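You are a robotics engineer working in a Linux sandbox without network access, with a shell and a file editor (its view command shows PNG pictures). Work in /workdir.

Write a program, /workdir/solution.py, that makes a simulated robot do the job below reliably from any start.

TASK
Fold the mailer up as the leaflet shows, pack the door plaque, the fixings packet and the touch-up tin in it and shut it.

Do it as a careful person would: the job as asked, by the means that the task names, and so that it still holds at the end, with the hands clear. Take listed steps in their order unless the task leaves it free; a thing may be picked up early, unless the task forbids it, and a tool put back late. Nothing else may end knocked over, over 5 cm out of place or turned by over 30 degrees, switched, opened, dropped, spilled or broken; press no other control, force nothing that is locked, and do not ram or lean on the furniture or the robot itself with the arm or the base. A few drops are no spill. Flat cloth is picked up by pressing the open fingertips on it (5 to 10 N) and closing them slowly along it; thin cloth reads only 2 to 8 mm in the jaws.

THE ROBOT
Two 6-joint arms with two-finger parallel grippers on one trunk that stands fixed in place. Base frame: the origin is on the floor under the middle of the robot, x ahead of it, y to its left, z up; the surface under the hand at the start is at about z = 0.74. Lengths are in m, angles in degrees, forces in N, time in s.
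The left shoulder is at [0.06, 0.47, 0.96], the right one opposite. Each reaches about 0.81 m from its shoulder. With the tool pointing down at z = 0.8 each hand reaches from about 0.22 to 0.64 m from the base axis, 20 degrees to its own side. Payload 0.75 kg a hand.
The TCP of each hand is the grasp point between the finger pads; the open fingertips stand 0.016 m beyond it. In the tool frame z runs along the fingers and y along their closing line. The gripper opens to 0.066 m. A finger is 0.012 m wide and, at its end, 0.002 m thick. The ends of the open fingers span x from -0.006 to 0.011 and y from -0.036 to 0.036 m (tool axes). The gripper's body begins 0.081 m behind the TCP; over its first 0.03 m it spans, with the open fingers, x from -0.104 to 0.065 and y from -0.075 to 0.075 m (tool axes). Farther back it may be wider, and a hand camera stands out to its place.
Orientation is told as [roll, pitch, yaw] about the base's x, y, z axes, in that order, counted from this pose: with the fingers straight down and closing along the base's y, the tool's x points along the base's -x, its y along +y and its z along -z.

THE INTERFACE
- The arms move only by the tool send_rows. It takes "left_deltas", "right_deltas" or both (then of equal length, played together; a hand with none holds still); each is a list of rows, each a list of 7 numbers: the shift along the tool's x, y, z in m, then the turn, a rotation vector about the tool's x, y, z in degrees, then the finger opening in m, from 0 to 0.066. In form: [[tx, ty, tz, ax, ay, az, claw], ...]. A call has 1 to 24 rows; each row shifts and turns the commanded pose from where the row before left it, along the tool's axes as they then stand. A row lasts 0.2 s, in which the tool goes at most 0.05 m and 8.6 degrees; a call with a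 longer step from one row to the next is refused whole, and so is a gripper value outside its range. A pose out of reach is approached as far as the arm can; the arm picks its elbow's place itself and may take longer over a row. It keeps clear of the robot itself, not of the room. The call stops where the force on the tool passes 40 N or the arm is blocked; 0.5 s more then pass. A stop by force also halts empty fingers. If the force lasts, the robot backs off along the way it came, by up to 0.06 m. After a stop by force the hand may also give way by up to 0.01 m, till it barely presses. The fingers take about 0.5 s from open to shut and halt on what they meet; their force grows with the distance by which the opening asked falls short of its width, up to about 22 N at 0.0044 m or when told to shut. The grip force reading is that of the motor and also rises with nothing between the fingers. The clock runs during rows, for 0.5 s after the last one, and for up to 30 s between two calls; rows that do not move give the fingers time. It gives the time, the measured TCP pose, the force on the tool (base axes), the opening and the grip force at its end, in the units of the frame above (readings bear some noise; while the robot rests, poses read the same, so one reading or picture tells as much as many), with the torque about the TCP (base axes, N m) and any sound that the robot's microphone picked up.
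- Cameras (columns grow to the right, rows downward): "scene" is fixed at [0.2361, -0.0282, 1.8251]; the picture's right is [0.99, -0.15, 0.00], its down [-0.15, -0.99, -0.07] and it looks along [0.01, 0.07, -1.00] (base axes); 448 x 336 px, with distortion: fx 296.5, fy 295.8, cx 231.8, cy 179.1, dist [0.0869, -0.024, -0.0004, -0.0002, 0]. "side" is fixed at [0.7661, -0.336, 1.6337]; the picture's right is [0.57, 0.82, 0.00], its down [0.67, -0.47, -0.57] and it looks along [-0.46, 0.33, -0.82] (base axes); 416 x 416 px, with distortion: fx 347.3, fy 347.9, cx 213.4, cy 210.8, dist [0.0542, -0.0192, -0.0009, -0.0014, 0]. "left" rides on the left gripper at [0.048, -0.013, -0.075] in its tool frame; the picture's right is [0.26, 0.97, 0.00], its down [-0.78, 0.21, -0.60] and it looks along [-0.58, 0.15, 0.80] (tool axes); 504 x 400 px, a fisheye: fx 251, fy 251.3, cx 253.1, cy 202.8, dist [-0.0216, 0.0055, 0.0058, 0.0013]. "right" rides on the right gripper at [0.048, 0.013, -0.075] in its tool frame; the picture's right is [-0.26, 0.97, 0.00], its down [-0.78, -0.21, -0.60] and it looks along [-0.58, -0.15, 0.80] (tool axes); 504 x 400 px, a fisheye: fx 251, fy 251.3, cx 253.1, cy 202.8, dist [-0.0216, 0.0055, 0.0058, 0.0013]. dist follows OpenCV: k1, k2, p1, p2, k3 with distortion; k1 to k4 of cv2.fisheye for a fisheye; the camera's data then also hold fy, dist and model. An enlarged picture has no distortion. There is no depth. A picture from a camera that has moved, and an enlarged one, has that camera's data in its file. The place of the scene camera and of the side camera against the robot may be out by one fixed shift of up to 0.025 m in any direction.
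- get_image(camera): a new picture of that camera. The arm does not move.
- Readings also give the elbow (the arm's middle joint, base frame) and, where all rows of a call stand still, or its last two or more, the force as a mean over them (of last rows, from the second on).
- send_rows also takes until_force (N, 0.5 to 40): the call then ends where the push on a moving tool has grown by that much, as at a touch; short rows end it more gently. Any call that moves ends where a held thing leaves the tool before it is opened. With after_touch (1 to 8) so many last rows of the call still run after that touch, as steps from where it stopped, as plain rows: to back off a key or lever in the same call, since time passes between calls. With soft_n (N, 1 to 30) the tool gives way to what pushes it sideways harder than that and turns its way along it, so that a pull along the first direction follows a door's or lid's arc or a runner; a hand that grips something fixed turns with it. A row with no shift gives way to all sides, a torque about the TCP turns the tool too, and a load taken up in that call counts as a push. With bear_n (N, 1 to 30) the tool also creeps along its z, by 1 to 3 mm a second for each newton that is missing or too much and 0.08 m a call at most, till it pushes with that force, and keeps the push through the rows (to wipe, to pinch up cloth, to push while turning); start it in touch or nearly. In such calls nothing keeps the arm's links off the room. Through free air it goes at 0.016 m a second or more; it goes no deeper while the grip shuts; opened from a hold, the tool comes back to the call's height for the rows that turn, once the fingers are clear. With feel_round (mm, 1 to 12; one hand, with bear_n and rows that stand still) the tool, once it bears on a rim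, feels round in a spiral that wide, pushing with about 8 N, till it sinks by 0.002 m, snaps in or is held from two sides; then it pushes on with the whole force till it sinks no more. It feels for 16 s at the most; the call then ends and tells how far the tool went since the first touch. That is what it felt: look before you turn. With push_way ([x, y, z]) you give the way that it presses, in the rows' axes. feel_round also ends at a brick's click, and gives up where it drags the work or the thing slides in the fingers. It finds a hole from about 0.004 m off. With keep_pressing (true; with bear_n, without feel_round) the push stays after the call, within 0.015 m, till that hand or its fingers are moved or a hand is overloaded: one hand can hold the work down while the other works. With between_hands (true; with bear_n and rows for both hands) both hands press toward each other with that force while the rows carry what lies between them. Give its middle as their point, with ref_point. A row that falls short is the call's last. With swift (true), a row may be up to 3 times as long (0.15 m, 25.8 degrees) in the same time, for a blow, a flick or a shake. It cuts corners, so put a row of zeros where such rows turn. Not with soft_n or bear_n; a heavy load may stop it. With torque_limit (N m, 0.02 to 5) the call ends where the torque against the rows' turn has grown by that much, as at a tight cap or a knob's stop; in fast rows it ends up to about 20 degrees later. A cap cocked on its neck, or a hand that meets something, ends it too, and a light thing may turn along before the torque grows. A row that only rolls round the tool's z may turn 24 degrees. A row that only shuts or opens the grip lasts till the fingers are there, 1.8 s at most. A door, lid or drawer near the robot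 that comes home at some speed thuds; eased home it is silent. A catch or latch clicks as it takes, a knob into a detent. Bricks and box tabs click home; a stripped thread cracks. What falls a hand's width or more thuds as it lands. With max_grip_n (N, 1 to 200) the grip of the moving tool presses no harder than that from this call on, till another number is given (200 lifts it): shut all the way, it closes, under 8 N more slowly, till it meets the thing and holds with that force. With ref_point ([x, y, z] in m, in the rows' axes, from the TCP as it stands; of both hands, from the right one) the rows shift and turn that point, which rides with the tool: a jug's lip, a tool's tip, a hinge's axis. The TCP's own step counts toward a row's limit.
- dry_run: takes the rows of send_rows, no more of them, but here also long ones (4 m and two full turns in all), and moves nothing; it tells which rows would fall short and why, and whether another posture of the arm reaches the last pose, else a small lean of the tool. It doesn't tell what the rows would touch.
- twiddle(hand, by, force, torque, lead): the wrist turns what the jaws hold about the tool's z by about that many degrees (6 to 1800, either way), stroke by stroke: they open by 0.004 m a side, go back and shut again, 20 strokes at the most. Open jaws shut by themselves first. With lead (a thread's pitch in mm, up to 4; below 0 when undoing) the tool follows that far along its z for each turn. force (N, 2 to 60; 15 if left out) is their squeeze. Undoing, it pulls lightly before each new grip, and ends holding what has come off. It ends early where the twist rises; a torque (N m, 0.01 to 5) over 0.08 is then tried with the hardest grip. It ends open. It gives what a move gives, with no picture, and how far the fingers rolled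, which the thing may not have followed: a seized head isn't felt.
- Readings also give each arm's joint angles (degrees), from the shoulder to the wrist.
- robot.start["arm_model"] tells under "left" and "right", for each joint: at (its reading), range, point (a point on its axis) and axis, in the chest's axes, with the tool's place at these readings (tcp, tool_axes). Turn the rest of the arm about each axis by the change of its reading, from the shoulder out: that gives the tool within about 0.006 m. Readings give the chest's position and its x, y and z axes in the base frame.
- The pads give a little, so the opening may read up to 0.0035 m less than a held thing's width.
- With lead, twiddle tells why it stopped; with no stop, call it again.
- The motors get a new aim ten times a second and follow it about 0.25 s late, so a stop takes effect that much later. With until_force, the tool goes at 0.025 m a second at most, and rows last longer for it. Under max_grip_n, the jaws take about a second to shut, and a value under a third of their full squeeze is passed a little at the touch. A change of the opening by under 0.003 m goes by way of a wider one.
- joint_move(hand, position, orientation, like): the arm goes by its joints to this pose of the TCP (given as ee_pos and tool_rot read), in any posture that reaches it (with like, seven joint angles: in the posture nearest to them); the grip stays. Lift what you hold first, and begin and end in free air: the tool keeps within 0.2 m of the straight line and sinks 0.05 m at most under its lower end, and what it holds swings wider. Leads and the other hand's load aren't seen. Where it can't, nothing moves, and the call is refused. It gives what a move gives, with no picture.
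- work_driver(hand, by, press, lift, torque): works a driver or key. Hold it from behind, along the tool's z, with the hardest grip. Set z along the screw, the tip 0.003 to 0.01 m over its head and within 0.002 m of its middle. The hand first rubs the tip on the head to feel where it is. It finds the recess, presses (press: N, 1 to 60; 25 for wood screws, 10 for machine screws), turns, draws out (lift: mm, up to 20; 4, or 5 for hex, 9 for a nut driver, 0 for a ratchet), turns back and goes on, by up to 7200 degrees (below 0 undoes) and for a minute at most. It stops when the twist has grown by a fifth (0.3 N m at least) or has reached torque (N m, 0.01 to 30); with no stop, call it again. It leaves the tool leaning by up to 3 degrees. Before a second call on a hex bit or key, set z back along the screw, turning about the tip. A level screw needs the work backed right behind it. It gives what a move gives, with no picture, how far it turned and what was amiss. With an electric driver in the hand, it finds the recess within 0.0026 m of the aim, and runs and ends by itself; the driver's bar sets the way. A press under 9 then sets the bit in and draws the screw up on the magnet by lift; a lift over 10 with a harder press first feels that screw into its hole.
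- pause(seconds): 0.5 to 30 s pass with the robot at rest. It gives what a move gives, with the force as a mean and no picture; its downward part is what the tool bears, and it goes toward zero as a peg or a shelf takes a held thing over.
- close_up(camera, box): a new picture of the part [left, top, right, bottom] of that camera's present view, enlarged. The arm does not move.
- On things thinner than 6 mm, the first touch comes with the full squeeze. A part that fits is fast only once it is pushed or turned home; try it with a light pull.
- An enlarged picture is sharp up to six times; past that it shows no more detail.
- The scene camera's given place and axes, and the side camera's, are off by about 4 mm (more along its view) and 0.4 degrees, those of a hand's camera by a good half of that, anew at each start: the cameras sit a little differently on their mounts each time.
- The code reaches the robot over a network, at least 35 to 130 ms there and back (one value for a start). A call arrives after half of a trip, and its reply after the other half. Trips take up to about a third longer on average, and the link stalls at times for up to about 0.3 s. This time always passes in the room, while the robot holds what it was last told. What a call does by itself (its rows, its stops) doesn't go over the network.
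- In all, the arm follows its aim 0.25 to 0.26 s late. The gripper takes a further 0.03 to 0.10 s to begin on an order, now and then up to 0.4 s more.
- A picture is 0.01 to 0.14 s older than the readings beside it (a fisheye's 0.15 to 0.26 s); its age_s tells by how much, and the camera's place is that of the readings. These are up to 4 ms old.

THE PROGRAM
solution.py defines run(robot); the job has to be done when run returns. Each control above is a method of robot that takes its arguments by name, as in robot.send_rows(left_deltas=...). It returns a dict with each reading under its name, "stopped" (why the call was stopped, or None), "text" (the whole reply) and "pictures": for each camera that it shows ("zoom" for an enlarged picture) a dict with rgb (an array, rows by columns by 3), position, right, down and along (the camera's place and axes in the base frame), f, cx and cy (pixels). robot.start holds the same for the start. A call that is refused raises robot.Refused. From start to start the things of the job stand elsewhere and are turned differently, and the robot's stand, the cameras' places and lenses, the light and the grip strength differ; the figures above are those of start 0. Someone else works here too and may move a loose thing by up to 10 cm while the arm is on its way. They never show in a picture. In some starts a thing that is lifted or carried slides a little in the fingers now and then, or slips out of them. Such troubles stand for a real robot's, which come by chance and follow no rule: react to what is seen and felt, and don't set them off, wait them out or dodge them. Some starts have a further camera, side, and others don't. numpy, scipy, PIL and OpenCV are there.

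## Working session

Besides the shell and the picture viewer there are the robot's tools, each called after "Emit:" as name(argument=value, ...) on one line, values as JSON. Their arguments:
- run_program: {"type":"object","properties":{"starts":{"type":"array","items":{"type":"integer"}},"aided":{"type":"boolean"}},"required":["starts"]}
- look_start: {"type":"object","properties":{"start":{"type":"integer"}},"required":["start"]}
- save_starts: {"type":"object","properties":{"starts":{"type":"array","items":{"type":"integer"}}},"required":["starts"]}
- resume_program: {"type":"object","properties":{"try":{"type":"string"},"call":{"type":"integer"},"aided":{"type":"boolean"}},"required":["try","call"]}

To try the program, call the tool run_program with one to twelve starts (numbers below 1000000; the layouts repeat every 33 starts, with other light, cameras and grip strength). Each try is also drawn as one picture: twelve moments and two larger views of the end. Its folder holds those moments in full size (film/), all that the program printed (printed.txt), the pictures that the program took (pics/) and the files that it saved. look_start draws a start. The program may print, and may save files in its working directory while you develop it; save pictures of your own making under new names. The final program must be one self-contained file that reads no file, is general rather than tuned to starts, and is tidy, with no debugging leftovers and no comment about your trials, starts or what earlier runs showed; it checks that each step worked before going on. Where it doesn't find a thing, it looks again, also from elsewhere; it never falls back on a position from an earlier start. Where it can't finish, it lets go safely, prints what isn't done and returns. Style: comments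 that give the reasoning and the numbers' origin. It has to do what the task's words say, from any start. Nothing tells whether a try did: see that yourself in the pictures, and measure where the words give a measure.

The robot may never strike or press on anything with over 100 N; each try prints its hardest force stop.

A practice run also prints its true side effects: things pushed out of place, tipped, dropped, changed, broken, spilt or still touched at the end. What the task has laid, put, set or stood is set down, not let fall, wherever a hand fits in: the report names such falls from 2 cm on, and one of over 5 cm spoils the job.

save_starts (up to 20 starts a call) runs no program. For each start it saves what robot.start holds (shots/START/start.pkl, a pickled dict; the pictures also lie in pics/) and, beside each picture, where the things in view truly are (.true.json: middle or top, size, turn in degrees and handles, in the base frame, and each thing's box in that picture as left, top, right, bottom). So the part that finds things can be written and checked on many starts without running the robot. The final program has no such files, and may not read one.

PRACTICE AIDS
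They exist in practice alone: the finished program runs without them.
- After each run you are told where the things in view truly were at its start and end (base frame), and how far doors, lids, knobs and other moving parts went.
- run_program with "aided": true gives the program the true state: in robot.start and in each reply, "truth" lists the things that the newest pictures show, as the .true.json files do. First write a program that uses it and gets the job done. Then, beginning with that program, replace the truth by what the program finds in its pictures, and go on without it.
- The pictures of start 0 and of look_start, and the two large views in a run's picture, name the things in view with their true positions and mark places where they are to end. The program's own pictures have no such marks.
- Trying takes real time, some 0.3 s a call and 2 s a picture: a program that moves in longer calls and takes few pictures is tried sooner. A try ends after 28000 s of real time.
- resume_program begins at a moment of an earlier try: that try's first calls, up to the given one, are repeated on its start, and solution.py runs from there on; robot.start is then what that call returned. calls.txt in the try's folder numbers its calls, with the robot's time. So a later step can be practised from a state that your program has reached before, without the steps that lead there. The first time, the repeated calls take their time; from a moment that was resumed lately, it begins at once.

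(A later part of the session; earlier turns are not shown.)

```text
truly, at the end (base frame, m): mailer middle [0.373, -0.001, 0.741], turned -89.0 degrees; door plaque middle [0.374, 0.002, 0.751], turned 90.0 degrees; mailer inside top [0.377, -0.001, 0.743], turned -89.0 degrees; fixings packet middle [0.376, 0.032, 0.767], turned -90.0 degrees; touch-up tin middle [0.383, -0.037, 0.767], turned -179.0 degrees; mailer right wall top middle [0.374, -0.091, 0.807], turned to 83.6 degrees (shut 90.0, open 0.0); mailer left wall top middle [0.372, 0.09, 0.807], turned to 79.7 degrees (shut 90.0, open 0.0); mailer right front ear middle [0.34, -0.091, 0.775], turned to 89.4 degrees (shut 90.0, open 0.0); mailer left front ear middle [0.339, 0.089, 0.775], turned to 89.4 degrees (shut 90.0, open 0.0); mailer right outer wall middle [0.374, -0.094, 0.774], turned to 89.5 degrees (shut 90.0, open 0.0); mailer left outer wall middle [0.372, 0.093, 0.774], turned to 89.6 degrees (shut 90.0, open 0.0); mailer right inner wall middle [0.374, -0.087, 0.775], turned to 95.7 degrees (shut 90.0, open 0.0); mailer left inner wall middle [0.372, 0.086, 0.776], turned to 99.6 degrees (shut 90.0, open 0.0); mailer right lid wing middle [0.385, -0.082, 0.78], turned to 92.4 degrees (shut 90.0, open 0.0); mailer left lid wing middle [0.383, 0.08, 0.78], turned to 93.2 degrees (shut 90.0, open 0.0); mailer right back ear middle [0.408, -0.09, 0.775], turned to 89.4 degrees (shut 90.0, open 0.0)
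truly, parts that move: mailer left outer wall turns from 90 (shut) to 0 (open) degrees: -0 at the start, -0 to 90.4 on the way, 89.6 at the end; mailer left wall top turns from 90 (shut) to 0 (open) degrees: 0 at the start, 0 to 85.2 on the way, 79.7 at the end; mailer left back ear turns from 90 (shut) to 0 (open) degrees: 0 at the start, 0 to 151.7 on the way, 89.4 at the end; mailer left inner wall turns from 90 (shut) to 0 (open) degrees: 0 at the start, 0 to 107.4 on the way, 99.6 at the end; mailer left front ear turns from 90 (shut) to 0 (open) degrees: -0 at the start, -28.4 to 163.6 on the way, 89.4 at the end; mailer right wall top turns from 90 (shut) to 0 (open) degrees: 0 at the start, 0 to 86.7 on the way, 83.6 at the end; mailer right inner wall turns from 90 (shut) to 0 (open) degrees: 0 at the start, 0 to 111.3 on the way, 95.7 at the end; mailer right back ear turns from 90 (shut) to 0 (open) degrees: 0 at the start, 0 to 158.4 on the way, 89.4 at the end
ok

start 77: the program ran to its end; ended at 101 s after 69 calls; force stops 0; side effects: mailer right side is still touched; mailer left side is still touched; picture: runs/111_start77/film.png
truly, at the start (base frame, m): mailer middle [0.345, -0.019, 0.741], turned -53.0 degrees; door plaque middle [0.494, 0.315, 0.748], turned 75.0 degrees; mailer inside top [0.348, -0.017, 0.743], turned -53.0 degrees; fixings packet middle [0.593, -0.265, 0.748], turned -158.0 degrees; touch-up tin middle [0.377, -0.338, 0.748], turned -39.0 degrees; mailer right front ear middle [0.346, -0.162, 0.741], turned to -0.0 degrees (shut 90.0, open 0.0); mailer right inner wall middle [0.464, -0.176, 0.741], turned to 0.0 degrees (shut 90.0, open 0.0); mailer right wall top middle [0.443, -0.148,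 0.741], turned to 0.0 degrees (shut 90.0, open 0.0); mailer right outer wall middle [0.421, -0.12, 0.741], turned to -0.0 degrees (shut 90.0, open 0.0); mailer left back ear middle [0.344, 0.123, 0.741], turned to 0.0 degrees (shut 90.0, open 0.0); mailer left outer wall middle [0.268, 0.081, 0.741], turned to -0.0 degrees (shut 90.0, open 0.0); mailer left wall top middle [0.247, 0.109, 0.741], turned to 0.0 degrees (shut 90.0, open 0.0); mailer back wall middle [0.414, 0.033, 0.741], turned to -0.0 degrees (shut 90.0, open 0.0); mailer left lid wing middle [0.417, 0.169, 0.741], turned to 0.0 degrees (shut 90.0, open 0.0); mailer left inner wall middle [0.225, 0.137, 0.741], turned to 0.0 degrees (shut 90.0, open 0.0); mailer front wall middle [0.276, -0.072, 0.741], turned to 0.0 degrees (shut 90.0, open 0.0)
truly, at the end (base frame, m): mailer middle [0.315, -0.037, 0.741], turned -102.0 degrees; door plaque middle [0.297, 0.356, 0.748], turned -150.0 degrees; mailer inside top [0.319, -0.038, 0.743], turned -102.0 degrees; fixings packet middle [0.499, -0.357, 0.748], turned -120.0 degrees; touch-up tin middle [0.391, -0.438, 0.748], turned -57.0 degrees; mailer left outer wall middle [0.342, 0.086, 0.741], turned to -0.0 degrees (shut 90.0, open 0.0); mailer right front ear middle [0.207, -0.13, 0.742], turned to 0.1 degrees (shut 90.0, open 0.0); mailer right outer wall middle [0.288, -0.16, 0.741], turned to -0.0 degrees (shut 90.0, open 0.0); mailer left wall top middle [0.349, 0.121, 0.741], turned to 0.2 degrees (shut 90.0, open 0.0); mailer left back ear middle [0.422, 0.056, 0.742], turned to 0.1 degrees (shut 90.0, open 0.0); mailer right wall top middle [0.28, -0.195, 0.742], turned to 0.1 degrees (shut 90.0, open 0.0); mailer left inner wall middle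 [0.357, 0.156, 0.742], turned to 0.0 degrees (shut 90.0, open 0.0); mailer right inner wall middle [0.273, -0.229, 0.742], turned to 0.0 degrees (shut 90.0, open 0.0); mailer left front ear middle [0.256, 0.092, 0.742], turned to 0.1 degrees (shut 90.0, open 0.0); mailer front wall middle [0.23, -0.019, 0.742], turned to 0.0 degrees (shut 90.0, open 0.0); mailer back wall middle [0.399, -0.055, 0.741], turned to 0.0 degrees (shut 90.0, open 0.0)
truly, parts that move: mailer right front ear turns from 90 (shut) to 0 (open) degrees: -0 at the start, -0 to 0.1 on the way, 0.1 at the end; mailer right inner wall turns from 90 (shut) to 0 (open) degrees: 0 at the start, 0 to 0 on the way, 0 at the end; mailer right wall top turns from 90 (shut) to 0 (open) degrees: 0 at the start, 0 to 0.1 on the way, 0.1 at the end; mailer right outer wall turns from 90 (shut) to 0 (open) degrees: -0 at the start, -0 to -0 on the way, -0 at the end; mailer left back ear turns from 90 (shut) to 0 (open) degrees: 0 at the start, 0 to 0.1 on the way, 0.1 at the end; mailer left outer wall turns from 90 (shut) to 0 (open) degrees: -0 at the start, -0 to -0 on the way, -0 at the end; mailer left wall top turns from 90 (shut) to 0 (open) degrees: 0 at the start, 0 to 0.2 on the way, 0.2 at the end; mailer back wall turns from 90 (shut) to 0 (open) degrees: -0 at the start, -0 to -0 on the way, 0 at the end
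FAILED in drag_blank: Blocked('out of reach')

start 79: the program ran to its end; ended at 634 s after 394 calls; force stops 1, the hardest at 43 N; side effects: none; picture: runs/111_start79/film.png
truly, at the start (base frame, m): mailer middle [0.296, -0.059, 0.741], turned -70.0 degrees; door plaque middle [0.328, 0.351, 0.748], turned 98.0 degrees; mailer inside top [0.3, -0.057, 0.743], turned -70.0 degrees; fixings packet middle [0.34, -0.402, 0.748], turned 178.0 degrees; touch-up tin middle [0.418, -0.345, 0.748], turned 165.0 degrees; mailer left outer wall middle [0.253, 0.06, 0.741], turned to -0.0 degrees (shut 90.0, open 0.0); mailer left back ear middle [0.337, 0.078, 0.741], turned to 0.0 degrees (shut 90.0, open 0.0); mailer left wall top middle [0.24, 0.093, 0.741], turned to 0.0 degrees (shut 90.0, open 0.0); mailer back wall middle [0.377, -0.029, 0.741], turned to -0.0 degrees (shut 90.0, open 0.0); mailer left front ear middle [0.177, 0.019, 0.741], turned to -0.0 degrees (shut 90.0, open 0.0); mailer front wall middle [0.215, -0.088, 0.741], turned to 0.0 degrees (shut 90.0, open 0.0); mailer left inner wall middle [0.228, 0.126, 0.741], turned to 0.0 degrees (shut 90.0, open 0.0); mailer left lid wing middle [0.421, 0.1, 0.741], turned to 0.0 degrees (shut 90.0, open 0.0); mailer lid middle [0.457, 0.0, 0.741], turned to -0.0 degrees (shut 90.0, open 0.0); mailer right outer wall middle [0.34, -0.177, 0.741], turned to -0.0 degrees (shut 90.0, open 0.0); mailer right back ear middle [0.415, -0.136, 0.741], turned to 0.0 degrees (shut 90.0, open 0.0)
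truly, at the end (base frame, m): mailer middle [0.382, -0.005, 0.741], turned -95.0 degrees; door plaque middle [0.381, -0.001, 0.751], turned 85.0 degrees; mailer inside top [0.386, -0.005, 0.743], turned -95.0 degrees; fixings packet middle [0.384, 0.029, 0.767], turned -98.0 degrees; touch-up tin middle [0.377, -0.041, 0.767], turned -19.0 degrees; mailer right lid wing middle [0.388, -0.087, 0.839], turned to 91.9 degrees (shut 90.0, open 0.0); mailer right wall top middle [0.373, -0.095, 0.807], turned to 85.5 degrees (shut 90.0, open 0.0); mailer left lid wing middle [0.403, 0.074, 0.839], turned to 93.4 degrees (shut 90.0, open 0.0); mailer left wall top middle [0.39, 0.085, 0.807], turned to 86.2 degrees (shut 90.0, open 0.0); mailer right front ear middle [0.341, -0.092, 0.774], turned to 89.4 degrees (shut 90.0, open 0.0); mailer right outer wall middle [0.373, -0.098, 0.774], turned to 89.5 degrees (shut 90.0, open 0.0); mailer left front ear middle [0.357, 0.088, 0.774], turned to 89.4 degrees (shut 90.0, open 0.0); mailer right inner wall middle [0.374, -0.091, 0.775], turned to 93.8 degrees (shut 90.0, open 0.0); mailer right back ear middle [0.407, -0.098, 0.775], turned to 89.4 degrees (shut 90.0, open 0.0); mailer tuck flap middle [0.361, -0.003, 0.9], turned to 51.2 degrees (shut 90.0, open 0.0); mailer left outer wall middle [0.39, 0.088, 0.774], turned to 89.5 degrees (shut 90.0, open 0.0)
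truly, parts that move: mailer left outer wall turns from 90 (shut) to 0 (open) degrees: -0 at the start, -0 to 90.4 on the way, 89.5 at the end; mailer left back ear turns from 90 (shut) to 0 (open) degrees: 0 at the start, 0 to 152.6 on the way, 89.4 at the end; mailer left wall top turns from 90 (shut) to 0 (open) degrees: 0 at the start, 0 to 98.1 on the way, 86.2 at the end; mailer back wall turns from 90 (shut) to 0 (open) degrees: -0 at the start, -0.1 to 90.4 on the way, 83.4 at the end; mailer left front ear turns from 90 (shut) to 0 (open) degrees: -0 at the start, -29.6 to 164 on the way, 89.4 at the end; mailer front wall turns from 90 (shut) to 0 (open) degrees: 0 at the start, 0 to 149.2 on the way, 85.4 at the end; mailer left inner wall turns from 90 (shut) to 0 (open) degrees: 0 at the start, 0 to 96.8 on the way, 93.2 at the end; mailer left lid wing turns from 90 (shut) to 0 (open) degrees: 0 at the start, -1.4 to 166.3 on the way, 93.4 at the end
ok

start 81: the program ran to its end; ended at 730 s after 455 calls; force stops 0; side effects: none; picture: runs/111_start81/film.png
truly, at the start (base frame, m): mailer middle [0.339, 0.04, 0.741], turned -73.0 degrees; door plaque middle [0.372, 0.342, 0.748], turned -175.0 degrees; mailer inside top [0.343, 0.041, 0.743], turned -73.0 degrees; fixings packet middle [0.551, -0.226, 0.748], turned -176.0 degrees; touch-up tin middle [0.285, -0.321, 0.748], turned 10.0 degrees; mailer right front ear middle [0.291, -0.093, 0.741], turned to -0.0 degrees (shut 90.0, open 0.0); mailer right wall top middle [0.386, -0.114, 0.741], turned to 0.0 degrees (shut 90.0, open 0.0); mailer right inner wall middle [0.397, -0.148, 0.741], turned to 0.0 degrees (shut 90.0, open 0.0); mailer right outer wall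 middle [0.376, -0.08, 0.741], turned to -0.0 degrees (shut 90.0, open 0.0); mailer left outer wall middle [0.302, 0.161, 0.741], turned to -0.0 degrees (shut 90.0, open 0.0); mailer left wall top middle [0.291, 0.195, 0.741], turned to 0.0 degrees (shut 90.0, open 0.0); mailer left back ear middle [0.387, 0.174, 0.741], turned to 0.0 degrees (shut 90.0, open 0.0); mailer left inner wall middle [0.281, 0.229, 0.741], turned to 0.0 degrees (shut 90.0, open 0.0); mailer left front ear middle [0.224, 0.124, 0.741], turned to -0.0 degrees (shut 90.0, open 0.0); mailer back wall middle [0.422, 0.066, 0.741], turned to -0.0 degrees (shut 90.0, open 0.0); mailer front wall middle [0.256, 0.015, 0.741], turned to 0.0 degrees (shut 90.0, open 0.0)
truly, at the end (base frame, m): mailer middle [0.359, -0.008, 0.741], turned -84.0 degrees; door plaque middle [0.358, -0.002, 0.751], turned 95.0 degrees; mailer inside top [0.363, -0.007, 0.743], turned -84.0 degrees; fixings packet middle [0.355, 0.026, 0.767], turned -85.0 degrees; touch-up tin middle [0.364, -0.042, 0.767], turned 174.0 degrees; mailer right lid wing middle [0.382, -0.086, 0.841], turned to 93.6 degrees (shut 90.0, open 0.0); mailer left lid wing middle [0.365, 0.074, 0.841], turned to 93.1 degrees (shut 90.0, open 0.0); mailer right wall top middle [0.369, -0.097, 0.807], turned to 89.9 degrees (shut 90.0, open 0.0); mailer left wall top middle [0.35, 0.082, 0.807], turned to 80.6 degrees (shut 90.0, open 0.0); mailer right outer wall middle [0.369, -0.101, 0.774], turned to 89.5 degrees (shut 90.0, open 0.0); mailer left outer wall middle [0.349, 0.085, 0.774], turned to 89.6 degrees (shut 90.0, open 0.0); mailer right front ear middle [0.335, -0.101, 0.775], turned to 89.4 degrees (shut 90.0, open 0.0); mailer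 right inner wall middle [0.368, -0.094, 0.775], turned to 89.5 degrees (shut 90.0, open 0.0); mailer right back ear middle [0.402, -0.094, 0.775], turned to 89.4 degrees (shut 90.0, open 0.0); mailer left inner wall middle [0.35, 0.078, 0.776], turned to 98.7 degrees (shut 90.0, open 0.0); mailer left back ear middle [0.383, 0.086, 0.775], turned to 89.4 degrees (shut 90.0, open 0.0)
truly, parts that move: mailer right front ear turns from 90 (shut) to 0 (open) degrees: -0 at the start, -31.7 to 164.1 on the way, 89.4 at the end; mailer right wall top turns from 90 (shut) to 0 (open) degrees: 0 at the start, 0 to 90.9 on the way, 89.9 at the end; mailer right inner wall turns from 90 (shut) to 0 (open) degrees: 0 at the start, -0.1 to 107.4 on the way, 89.5 at the end; mailer right outer wall turns from 90 (shut) to 0 (open) degrees: -0 at the start, -0 to 90.5 on the way, 89.5 at the end; mailer left outer wall turns from 90 (shut) to 0 (open) degrees: -0 at the start, -0 to 90.4 on the way, 89.6 at the end; mailer left wall top turns from 90 (shut) to 0 (open) degrees: 0 at the start, 0 to 87.1 on the way, 80.6 at the end; mailer left back ear turns from 90 (shut) to 0 (open) degrees: 0 at the start, 0 to 159.9 on the way, 89.4 at the end; mailer left inner wall turns from 90 (shut) to 0 (open) degrees: 0 at the start, -0.1 to 108.8 on the way, 98.7 at the end
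FAILED in shut_lid: Trouble('the lid does not stay shut')

start 82: the program ran to its end; ended at 628 s after 404 calls; force stops 0; side effects: none; picture: runs/111_start82/film.png
truly, at the start (base frame, m): mailer middle [0.334, -0.074, 0.741], turned -113.0 degrees; door plaque middle [0.453, 0.284, 0.748], turned 144.0 degrees; mailer inside top [0.338, -0.075, 0.743], turned -113.0 degrees; fixings packet middle [0.378, -0.303, 0.748], turned 30.0 degrees; touch-up tin middle [0.542, -0.332, 0.748], turned -131.0 degrees; mailer left front ear middle [0.3, 0.064, 0.741], turned to -0.0 degrees (shut 90.0, open 0.0); mailer left wall top middle [0.397, 0.076, 0.741], turned to 0.0 degrees (shut 90.0, open 0.0); mailer left outer wall middle [0.383, 0.042, 0.741], turned to -0.0 degrees (shut 90.0, open 0.0); mailer left inner wall middle [0.411, 0.108, 0.741], turned to 0.0 degrees (shut 90.0, open 0.0); mailer left back ear middle [0.457, -0.002, 0.741], turned to 0.0 degrees (shut 90.0, open 0.0); mailer front wall middle [0.255, -0.04, 0.741], turned to 0.0 degrees (shut 90.0, open 0.0); mailer right back ear middle [0.369, -0.212, 0.741], turned to 0.0 degrees (shut 90.0, open 0.0); mailer right lid wing middle [0.451, -0.238, 0.741], turned to 0.0 degrees (shut 90.0, open 0.0); mailer right wall top middle [0.272, -0.223, 0.741], turned to 0.0 degrees (shut 90.0, open 0.0); mailer right outer wall middle [0.286, -0.19, 0.741], turned to -0.0 degrees (shut 90.0, open 0.0); mailer right inner wall middle [0.258, -0.255, 0.741], turned to 0.0 degrees (shut 90.0, open 0.0)
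truly, at the end (base frame, m): mailer middle [0.369, 0.003, 0.741], turned -89.0 degrees; door plaque middle [0.37, 0.005, 0.751], turned 91.0 degrees; mailer inside top [0.373, 0.003, 0.743], turned -89.0 degrees; fixings packet middle [0.373, 0.036, 0.767], turned 90.0 degrees; touch-up tin middle [0.376, -0.03, 0.767], turned 29.0 degrees; mailer left wall top middle [0.367, 0.093, 0.807], turned to 79.9 degrees (shut 90.0, open 0.0); mailer right wall top middle [0.372, -0.088, 0.807], turned to 82.4 degrees (shut 90.0, open 0.0); mailer left front ear middle [0.333, 0.092, 0.775], turned to 89.4 degrees (shut 90.0, open 0.0); mailer left outer wall middle [0.367, 0.096, 0.774], turned to 89.6 degrees (shut 90.0, open 0.0); mailer right front ear middle [0.337, -0.088, 0.775], turned to 89.4 degrees (shut 90.0, open 0.0); mailer left inner wall middle [0.367, 0.089, 0.776], turned to 99.4 degrees (shut 90.0, open 0.0); mailer right outer wall middle [0.372, -0.091, 0.774], turned to 89.6 degrees (shut 90.0, open 0.0); mailer left lid wing middle [0.375, 0.082, 0.78], turned to 96.4 degrees (shut 90.0, open 0.0); mailer left back ear middle [0.4, 0.094, 0.774], turned to 89.4 degrees (shut 90.0, open 0.0); mailer right inner wall middle [0.371, -0.084, 0.775], turned to 96.9 degrees (shut 90.0, open 0.0); mailer right lid wing middle [0.379, -0.078, 0.78], turned to 92.8 degrees (shut 90.0, open 0.0)
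truly, parts that move: mailer left front ear turns from 90 (shut) to 0 (open) degrees: -0 at the start, -29.7 to 164.7 on the way, 89.4 at the end; mailer left wall top turns from 90 (shut) to 0 (open) degrees: 0 at the start, 0 to 82.8 on the way, 79.9 at the end; mailer left outer wall turns from 90 (shut) to 0 (open) degrees: -0 at the start, -0 to 90.4 on the way, 89.6 at the end; mailer left inner wall turns from 90 (shut) to 0 (open) degrees: 0 at the start, 0 to 108.2 on the way, 99.4 at the end; mailer left back ear turns from 90 (shut) to 0 (open) degrees: 0 at the start, 0 to 161.3 on the way, 89.4 at the end; mailer front wall turns from 90 (shut) to 0 (open) degrees: 0 at the start, 0 to 149.2 on the way, 83 at the end; mailer right back ear turns from 90 (shut) to 0 (open) degrees: 0 at the start, 0 to 156.4 on the way, 89.4 at the end; mailer right lid wing turns from 90 (shut) to 0 (open) degrees: 0 at the start, -9.1 to 166.3 on the way, 92.8 at the end
ok

start 84: the program ran to its end; ended at 233 s after 152 calls; force stops 0; side effects: mailer back is still touched; mailer lid is still touched; picture: runs/111_start84/film.png
truly, at the start (base frame, m): mailer middle [0.293, -0.061, 0.741], turned -81.0 degrees; door plaque middle [0.53, 0.253, 0.748], turned -119.0 degrees; mailer inside top [0.297, -0.06, 0.743], turned -81.0 degrees; fixings packet middle [0.553, -0.357, 0.748], turned 67.0 degrees; touch-up tin middle [0.473, -0.274, 0.748], turned -152.0 degrees; mailer right inner wall middle [0.323, -0.256, 0.741], turned to 0.0 degrees (shut 90.0, open 0.0); mailer right wall top middle [0.318, -0.221, 0.741], turned to 0.0 degrees (shut 90.0, open 0.0); mailer right outer wall middle [0.312, -0.185, 0.741], turned to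 -0.0 degrees (shut 90.0, open 0.0); mailer right back ear middle [0.394, -0.16, 0.741], turned to 0.0 degrees (shut 90.0, open 0.0); mailer right front ear middle [0.226, -0.186, 0.741], turned to -0.0 degrees (shut 90.0, open 0.0); mailer left outer wall middle [0.273, 0.064, 0.741], turned to -0.0 degrees (shut 90.0, open 0.0); mailer right lid wing middle [0.479, -0.139, 0.741], turned to 0.0 degrees (shut 90.0, open 0.0); mailer left wall top middle [0.268, 0.099, 0.741], turned to 0.0 degrees (shut 90.0, open 0.0); mailer left back ear middle [0.359, 0.065, 0.741], turned to 0.0 degrees (shut 90.0, open 0.0); mailer left front ear middle [0.191, 0.038, 0.741], turned to -0.0 degrees (shut 90.0, open 0.0); mailer left inner wall middle [0.262, 0.134, 0.741], turned to 0.0 degrees (shut 90.0, open 0.0)
truly, at the end (base frame, m): mailer middle [0.393, 0.005, 0.742], turned -98.0 degrees; door plaque middle [0.295, 0.361, 0.748], turned 30.0 degrees; mailer inside top [0.397, 0.005, 0.743], turned -98.0 degrees; fixings packet middle [0.553, -0.357, 0.748], turned 67.0 degrees; touch-up tin middle [0.388, -0.436, 0.748], turned -172.0 degrees; mailer right back ear middle [0.432, -0.115, 0.773], turned to 1.2 degrees (shut 90.0, open 0.0); mailer right lid wing middle [0.432, -0.107, 0.859], turned to 6.7 degrees (shut 90.0, open 0.0); mailer right outer wall middle [0.376, -0.12, 0.742], turned to 0.2 degrees (shut 90.0, open 0.0); mailer back wall middle [0.447, -0.002, 0.774], turned to 88.6 degrees (shut 90.0, open 0.0); mailer lid middle [0.449, -0.002, 0.859], turned to 0.4 degrees (shut 90.0, open 0.0); mailer right wall top middle [0.372, -0.155, 0.742], turned to -0.0 degrees (shut 90.0, open 0.0); mailer left front ear middle [0.348, 0.126, 0.772], turned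 to -10.9 degrees (shut 90.0, open 0.0); mailer right front ear middle [0.318, -0.099, 0.772], turned to -10.9 degrees (shut 90.0, open 0.0); mailer right inner wall middle [0.367, -0.19, 0.742], turned to -0.1 degrees (shut 90.0, open 0.0); mailer left inner wall middle [0.419, 0.201, 0.742], turned to -0.1 degrees (shut 90.0, open 0.0); mailer left wall top middle [0.414, 0.166, 0.742], turned to 0.1 degrees (shut 90.0, open 0.0)
truly, parts that move: mailer right inner wall turns from 90 (shut) to 0 (open) degrees: 0 at the start, -0.1 to 0 on the way, -0.1 at the end; mailer right wall top turns from 90 (shut) to 0 (open) degrees: 0 at the start, 0 to 0.1 on the way, -0 at the end; mailer right outer wall turns from 90 (shut) to 0 (open) degrees: -0 at the start, -0 to 0.7 on the way, 0.2 at the end; mailer right back ear turns from 90 (shut) to 0 (open) degrees: 0 at the start, 0 to 1.5 on the way, 1.2 at the end; mailer right front ear turns from 90 (shut) to 0 (open) degrees: -0 at the start, -27.8 to 0.3 on the way, -10.9 at the end; mailer left outer wall turns from 90 (shut) to 0 (open) degrees: -0 at the start, -0 to 0.6 on the way, 0 at the end; mailer right lid wing turns from 90 (shut) to 0 (open) degrees: 0 at the start, 0 to 32.9 on the way, 6.7 at the end; mailer left wall top turns from 90 (shut) to 0 (open) degrees: 0 at the start, 0 to 0.2 on the way, 0.1 at the end
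FAILED in raise_front: Trouble('the front crease stands at 75 degrees, not 76 to 100')

start 85: the program ran to its end; ended at 174 s after 117 calls; force stops 2, the hardest at 53 N; side effects: mailer front is still touched; mailer back is still touched; mailer lid is still touched; mailer right dust is still touched; picture: runs/111_start85/film.png
truly, at the start (base frame, m): mailer middle [0.327, -0.017, 0.741], turned -81.0 degrees; door plaque middle [0.316, 0.343, 0.748], turned -10.0 degrees; mailer inside top [0.331, -0.016, 0.743], turned -81.0 degrees; fixings packet middle [0.513, -0.4, 0.748], turned 160.0 degrees; touch-up tin middle [0.359, -0.322, 0.748], turned -46.0 degrees; mailer left outer wall middle [0.307, 0.108, 0.741], turned to -0.0 degrees (shut 90.0, open 0.0); mailer left front ear middle [0.225, 0.082, 0.741], turned to -0.0 degrees (shut 90.0, open 0.0); mailer left wall top middle [0.301, 0.143, 0.741], turned to 0.0 degrees (shut 90.0, open 0.0); mailer left inner wall middle [0.296, 0.178, 0.741], turned to 0.0 degrees (shut 90.0, open 0.0); mailer front wall middle [0.242, -0.031, 0.741], turned to 0.0 degrees (shut 90.0, open 0.0); mailer left back ear middle [0.393, 0.109, 0.741], turned to 0.0 degrees (shut 90.0, open 0.0); mailer right wall top middle [0.354, -0.177, 0.741], turned to 0.0 degrees (shut 90.0, open 0.0); mailer right front ear middle [0.262, -0.143, 0.741], turned to -0.0 degrees (shut 90.0, open 0.0); mailer right outer wall middle [0.348, -0.141, 0.741], turned to -0.0 degrees (shut 90.0, open 0.0); mailer right inner wall middle [0.359, -0.211, 0.741], turned to 0.0 degrees (shut 90.0, open 0.0); mailer back wall middle [0.413, -0.003, 0.741], turned to -0.0 degrees (shut 90.0, open 0.0)
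truly, at the end (base frame, m): mailer middle [0.41, 0.004, 0.741], turned -100.0 degrees; door plaque middle [0.316, 0.343, 0.748], turned -10.0 degrees; mailer inside top [0.414, 0.003, 0.743], turned -100.0 degrees; fixings packet middle [0.513, -0.4, 0.748], turned 160.0 degrees; touch-up tin middle [0.387, -0.436, 0.748], turned -71.0 degrees; mailer front wall middle [0.381, 0.009, 0.761], turned to 141.8 degrees (shut 90.0, open 0.0); mailer right back ear middle [0.459, -0.121, 0.768], turned to 1.3 degrees (shut 90.0, open 0.0); mailer right lid wing middle [0.513, -0.123, 0.836], turned to 4.7 degrees (shut 90.0, open 0.0); mailer back wall middle [0.48, -0.009, 0.769], turned to 56.7 degrees (shut 90.0, open 0.0); mailer right front ear middle [0.357, -0.102, 0.765], turned to -12.8 degrees (shut 90.0, open 0.0); mailer lid middle [0.533, -0.019, 0.834], turned to -9.3 degrees (shut 90.0, open 0.0); mailer right outer wall middle [0.387, -0.12, 0.742], turned to 0.4 degrees (shut 90.0, open 0.0); mailer right wall top middle [0.381, -0.156, 0.742], turned to -0.0 degrees (shut 90.0, open 0.0); mailer left front ear middle [0.397, 0.121, 0.765], turned to -12.8 degrees (shut 90.0, open 0.0); mailer right inner wall middle [0.375, -0.19, 0.742], turned to -0.1 degrees (shut 90.0, open 0.0); mailer left outer wall middle [0.432, 0.128, 0.741], turned to -0.0 degrees (shut 90.0, open 0.0)
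truly, parts that move: mailer left outer wall turns from 90 (shut) to 0 (open) degrees: -0 at the start, -0 to 2.4 on the way, -0 at the end; mailer left front ear turns from 90 (shut) to 0 (open) degrees: -0 at the start, -14.7 to 0.3 on the way, -12.8 at the end; mailer left wall top turns from 90 (shut) to 0 (open) degrees: 0 at the start, 0 to 1.2 on the way, 0.7 at the end; mailer left inner wall turns from 90 (shut) to 0 (open) degrees: 0 at the start, -0.1 to 0 on the way, -0.1 at the end; mailer front wall turns from 90 (shut) to 0 (open) degrees: 0 at the start, 0 to 142.6 on the way, 141.8 at the end; mailer left back ear turns from 90 (shut) to 0 (open) degrees: 0 at the start, 0 to 0.2 on the way, 0.2 at the end; mailer right wall top turns from 90 (shut) to 0 (open) degrees: 0 at the start, 0 to 0.1 on the way, -0 at the end; mailer right front ear turns from 90 (shut) to 0 (open) degrees: -0 at the start, -14.7 to 0.1 on the way, -12.8 at the end
FAILED in raise_front: Blocked('stopped in row 1 (left hand): the force on the tool passed its limit at 40 N (the readings are from after the stop); the commanded pose is now the measured one')
```

```bash
cd /workdir; cp -r src /tmp/src_111; for s in 68 69 79 81 72 76 82; do echo "--- $s"; grep -E "^#.*(crease_tuck|shut_lid|bring_lid|tuck_in)|FAILED|>>" runs/111_start$s/log.txt | grep -vE "heard: .*click|left the tool" | sed -E 's/ (Li|Lt|Ri|Rt|Rbe|Rfe|Lbe|Lfe|Ro|Lo)=[-0-9]+\([-+0-9]+\)//g' | cut -c1-170 ; done
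```

```text
--- 68
   >> click_side:1648 278.3 ['stopped in row 7 (left hand): the force on the tool passed its limit at 40 N (the readings are from after the ']
#35 crease_tuck:1709 401s moved[-1,1,0] err[ 0.3 -1.3  0.2] lid=-19(-1) tuck=45(+1) sh0.63/120@-20,46
#51 shut_lid:1806 588s moved[0,1,0] err[ 0.2 -0.9 -0.2] sh0.63/72@-21,47
#52 bring_lid_forward:1770 610s moved[0,-4,3] err[ 1.1 -0.9 -0. ] sh0.54/56@28,55 sh0.41/6@21,49 sh0.41/5@20,45
#53 tuck_in:1803 645s moved[-1,9,-8] err[ 0.8 -7.1  0. ] sh0.48/-36@84,75 sh0.51/22@60,46 sh0.36/-75@22,52
#54 tuck_in:1803 677s moved[-8,12,-8] err[ 1.  -5.3 -0. ] sh0.52/-29@82,72 sh0.53/36@60,45 sh0.34/-73@21,54
#55 tuck_in:1803 708s moved[-4,11,-4] err[ 1.3 -7.4 -0.1] sh0.52/-11@91,68 sh0.63/58@59,44 sh0.63/81@62,44
#56 tuck_in:1803 737s moved[-8,13,-7] err[ 1.3 -8.9 -0.1] sh0.51/-32@84,68 sh0.63/57@63,45 sh0.62/54@63,44
#57 tuck_in:1803 766s moved[-7,14,-7] err[ 1.1 -8.8  0. ] sh0.39/-20@82,66 sh0.50/57@64,44 sh0.51/59@63,44
FAILED Trouble('the lid does not stay shut')
--- 69
#34 crease_tuck:1709 399s moved[0,-3,-1] err[ 0.6  0.6 -0.1] lid=-20(-2) tuck=40(-1) sh0.72/97@-21,39
#50 shut_lid:1806 592s moved[0,0,0] err[ 0.5 -0.1  0.1]  sh0.66/86@-23,42
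#51 bring_lid_forward:1770 617s moved[0,-2,1] err[ 0.  -0.7  0.1] sh0.35/15@17,48 sh0.34/11@16,45 sh0.34/12@15,45
#52 bring_lid_forward:1770 642s moved[0,1,0] err[ 0.5 -0.1  0. ] sh0.44/27@18,52 sh0.42/24@18,50 sh0.43/14@16,26
#53 bring_lid_forward:1770 665s moved[0,-2,1] err[ 0.6 -0.3  0.2] sh0.41/26@18,52 sh0.41/23@18,49 sh0.41/25@17,48
#54 bring_lid_forward:1770 691s moved[1,-1,1] err[ 0.4 -0.1  0. ] sh0.42/22@18,53 sh0.42/20@18,50 sh0.50/26@18,27
#55 bring_lid_forward:1770 717s moved[1,-1,1] err[ 0.7 -0.1 -0. ] sh0.42/19@18,52 sh0.42/21@18,49 sh0.43/13@16,28
#56 bring_lid_forward:1770 743s moved[2,-2,1] err[ 0.5 -0.5 -0.1] sh0.43/23@18,52 sh0.43/24@18,49 sh0.48/24@17,28
FAILED Trouble('the lid does not stay shut')
--- 79
#36 crease_tuck:1709 390s moved[0,0,-1] err[ 0.1 -1.   0. ] lid=-19(-0) tuck=40(+1) sh0.70/106@-19,40
#52 shut_lid:1806 574s moved[0,1,0] err[ 0.4 -0.5  0. ] sh0.55/80@-21,40
#53 bring_lid_forward:1770 599s moved[-1,0,0] err[ 0.2 -1.5  0.2] sh0.52/63@29,43 sh0.38/-8@21,49 sh0.38/-4@20,48
   >> tuck_in:1797 619.4 ['stopped in row 6 (left hand): the force on the tool passed its limit at 43 N (the readings are from after the ']
#54 tuck_in:1803 628s moved[7,15,-6] err[ 0.5 -0.9 -0. ]  sh0.44/-16@94,82 sh0.33/-17@30,56 sh0.28/-38@24,52
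--- 81
#35 crease_tuck:1709 401s moved[0,-1,0] err[-0.5  0.1  0.1] Rw=7(-2) lid=-21(-0) tuck=46(-1) sh0.75/146@-21,45
#51 shut_lid:1806 581s moved[0,0,0] err[ 0.2 -0.7  0.1] sh0.77/106@-24,47
#52 bring_lid_forward:1770 605s moved[-2,-2,1] err[ 0.3 -0.8  0.1]  sh0.53/-5@13,52 sh0.60/14@10,33 sh0.61/16@10,33
#53 bring_lid_forward:1770 629s moved[2,-2,1] err[ 0.4 -0.5 -0.1] sh0.53/4@12,54 sh0.60/14@11,37 sh0.61/12@10,37
#54 bring_lid_forward:1770 652s moved[3,-2,1] err[ 0.1 -0.2 -0.1] sh0.52/11@12,51 sh0.61/9@11,40 sh0.61/9@10,40
#55 bring_lid_forward:1770 678s moved[2,-1,1] err[ 0.3 -0.5 -0. ] sh0.53/-0@12,53 sh0.62/14@11,41 sh0.63/14@10,42
#56 bring_lid_forward:1770 702s moved[2,-1,1] err[ 0.4 -0.2 -0.1] sh0.49/-1@15,53 sh0.65/20@12,41 sh0.64/16@10,42
#57 bring_lid_forward:1770 728s moved[1,-2,1] err[-0.3  0.2 -0.1] sh0.47/7@15,52 sh0.63/31@12,42 sh0.62/14@10,42
FAILED Trouble('the lid does not stay shut')
--- 72
#34 crease_tuck:1709 372s moved[-1,-1,0] err[ 0.2 -0.5 -0.1] lid=-18(-1) tuck=42(+1) sh0.61/108@-19,42
#50 shut_lid:1806 553s moved[0,0,0] err[-0.2  3.  -0. ]  sh0.60/119@-23,44
#51 bring_lid_forward:1770 577s moved[0,-4,1] err[ 0.3 -0.3 -0.3]  sh0.20/-15@17,50 sh0.20/-15@16,48 sh0.20/-20@11,48
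#52 bring_lid_forward:1770 602s moved[0,0,0] err[ 0.2  0.3 -0.2]  sh0.35/13@23,55 sh0.34/19@23,51 sh0.36/14@22,17
#53 tuck_in:1803 633s moved[-1,-1,0] err[ 0.5 -0.7 -0.3] sh0.39/95@96,82 sh0.35/21@51,54 sh0.30/5@23,53
--- 76
   >> click_side:1648 393.1 ['stopped in row 7 (right hand): the force on the tool passed its limit at 40 N (the readings are from after the']
#36 crease_tuck:1709 427s moved[-1,-4,-1] err[ 1.  -0.6  0.2] lid=-21(-1) tuck=42(+0) sh0.55/114@-22,42
#53 shut_lid:1806 618s moved[-1,-2,0] err[ 0.6 -0.4 -0.2]  sh0.52/87@-22,42
#54 bring_lid_forward:1770 644s moved[-1,0,0] err[ 0.4 -0.8  0. ]  sh0.42/35@29,53 sh0.42/36@29,53 sh0.41/36@28,53
#55 tuck_in:1803 678s moved[-2,0,0] err[ 0.3 -0.7  0. ]  sh0.36/75@96,82 sh0.37/17@53,56 sh0.30/7@45,52
--- 82
#33 crease_tuck:1709 370s moved[0,-2,0] err[0.8 2.3 0.1] Rw=9(-0) lid=-20(-2) tuck=42(-0) sh0.74/159@-22,41
#51 shut_lid:1806 566s moved[-1,-2,0] err[ 0.6  1.7 -0.3]  sh0.72/161@-24,44
#52 bring_lid_forward:1770 590s moved[-2,-4,1] err[0.9 0.2 0.1]  sh0.43/56@30,45 sh0.42/41@26,56 sh0.26/-32@10,48
#53 tuck_in:1803 622s moved[-1,0,0] err[ 1.6 -1.2  0.1]  sh0.38/84@106,82 sh0.37/23@51,54 sh0.24/-16@30,53
```

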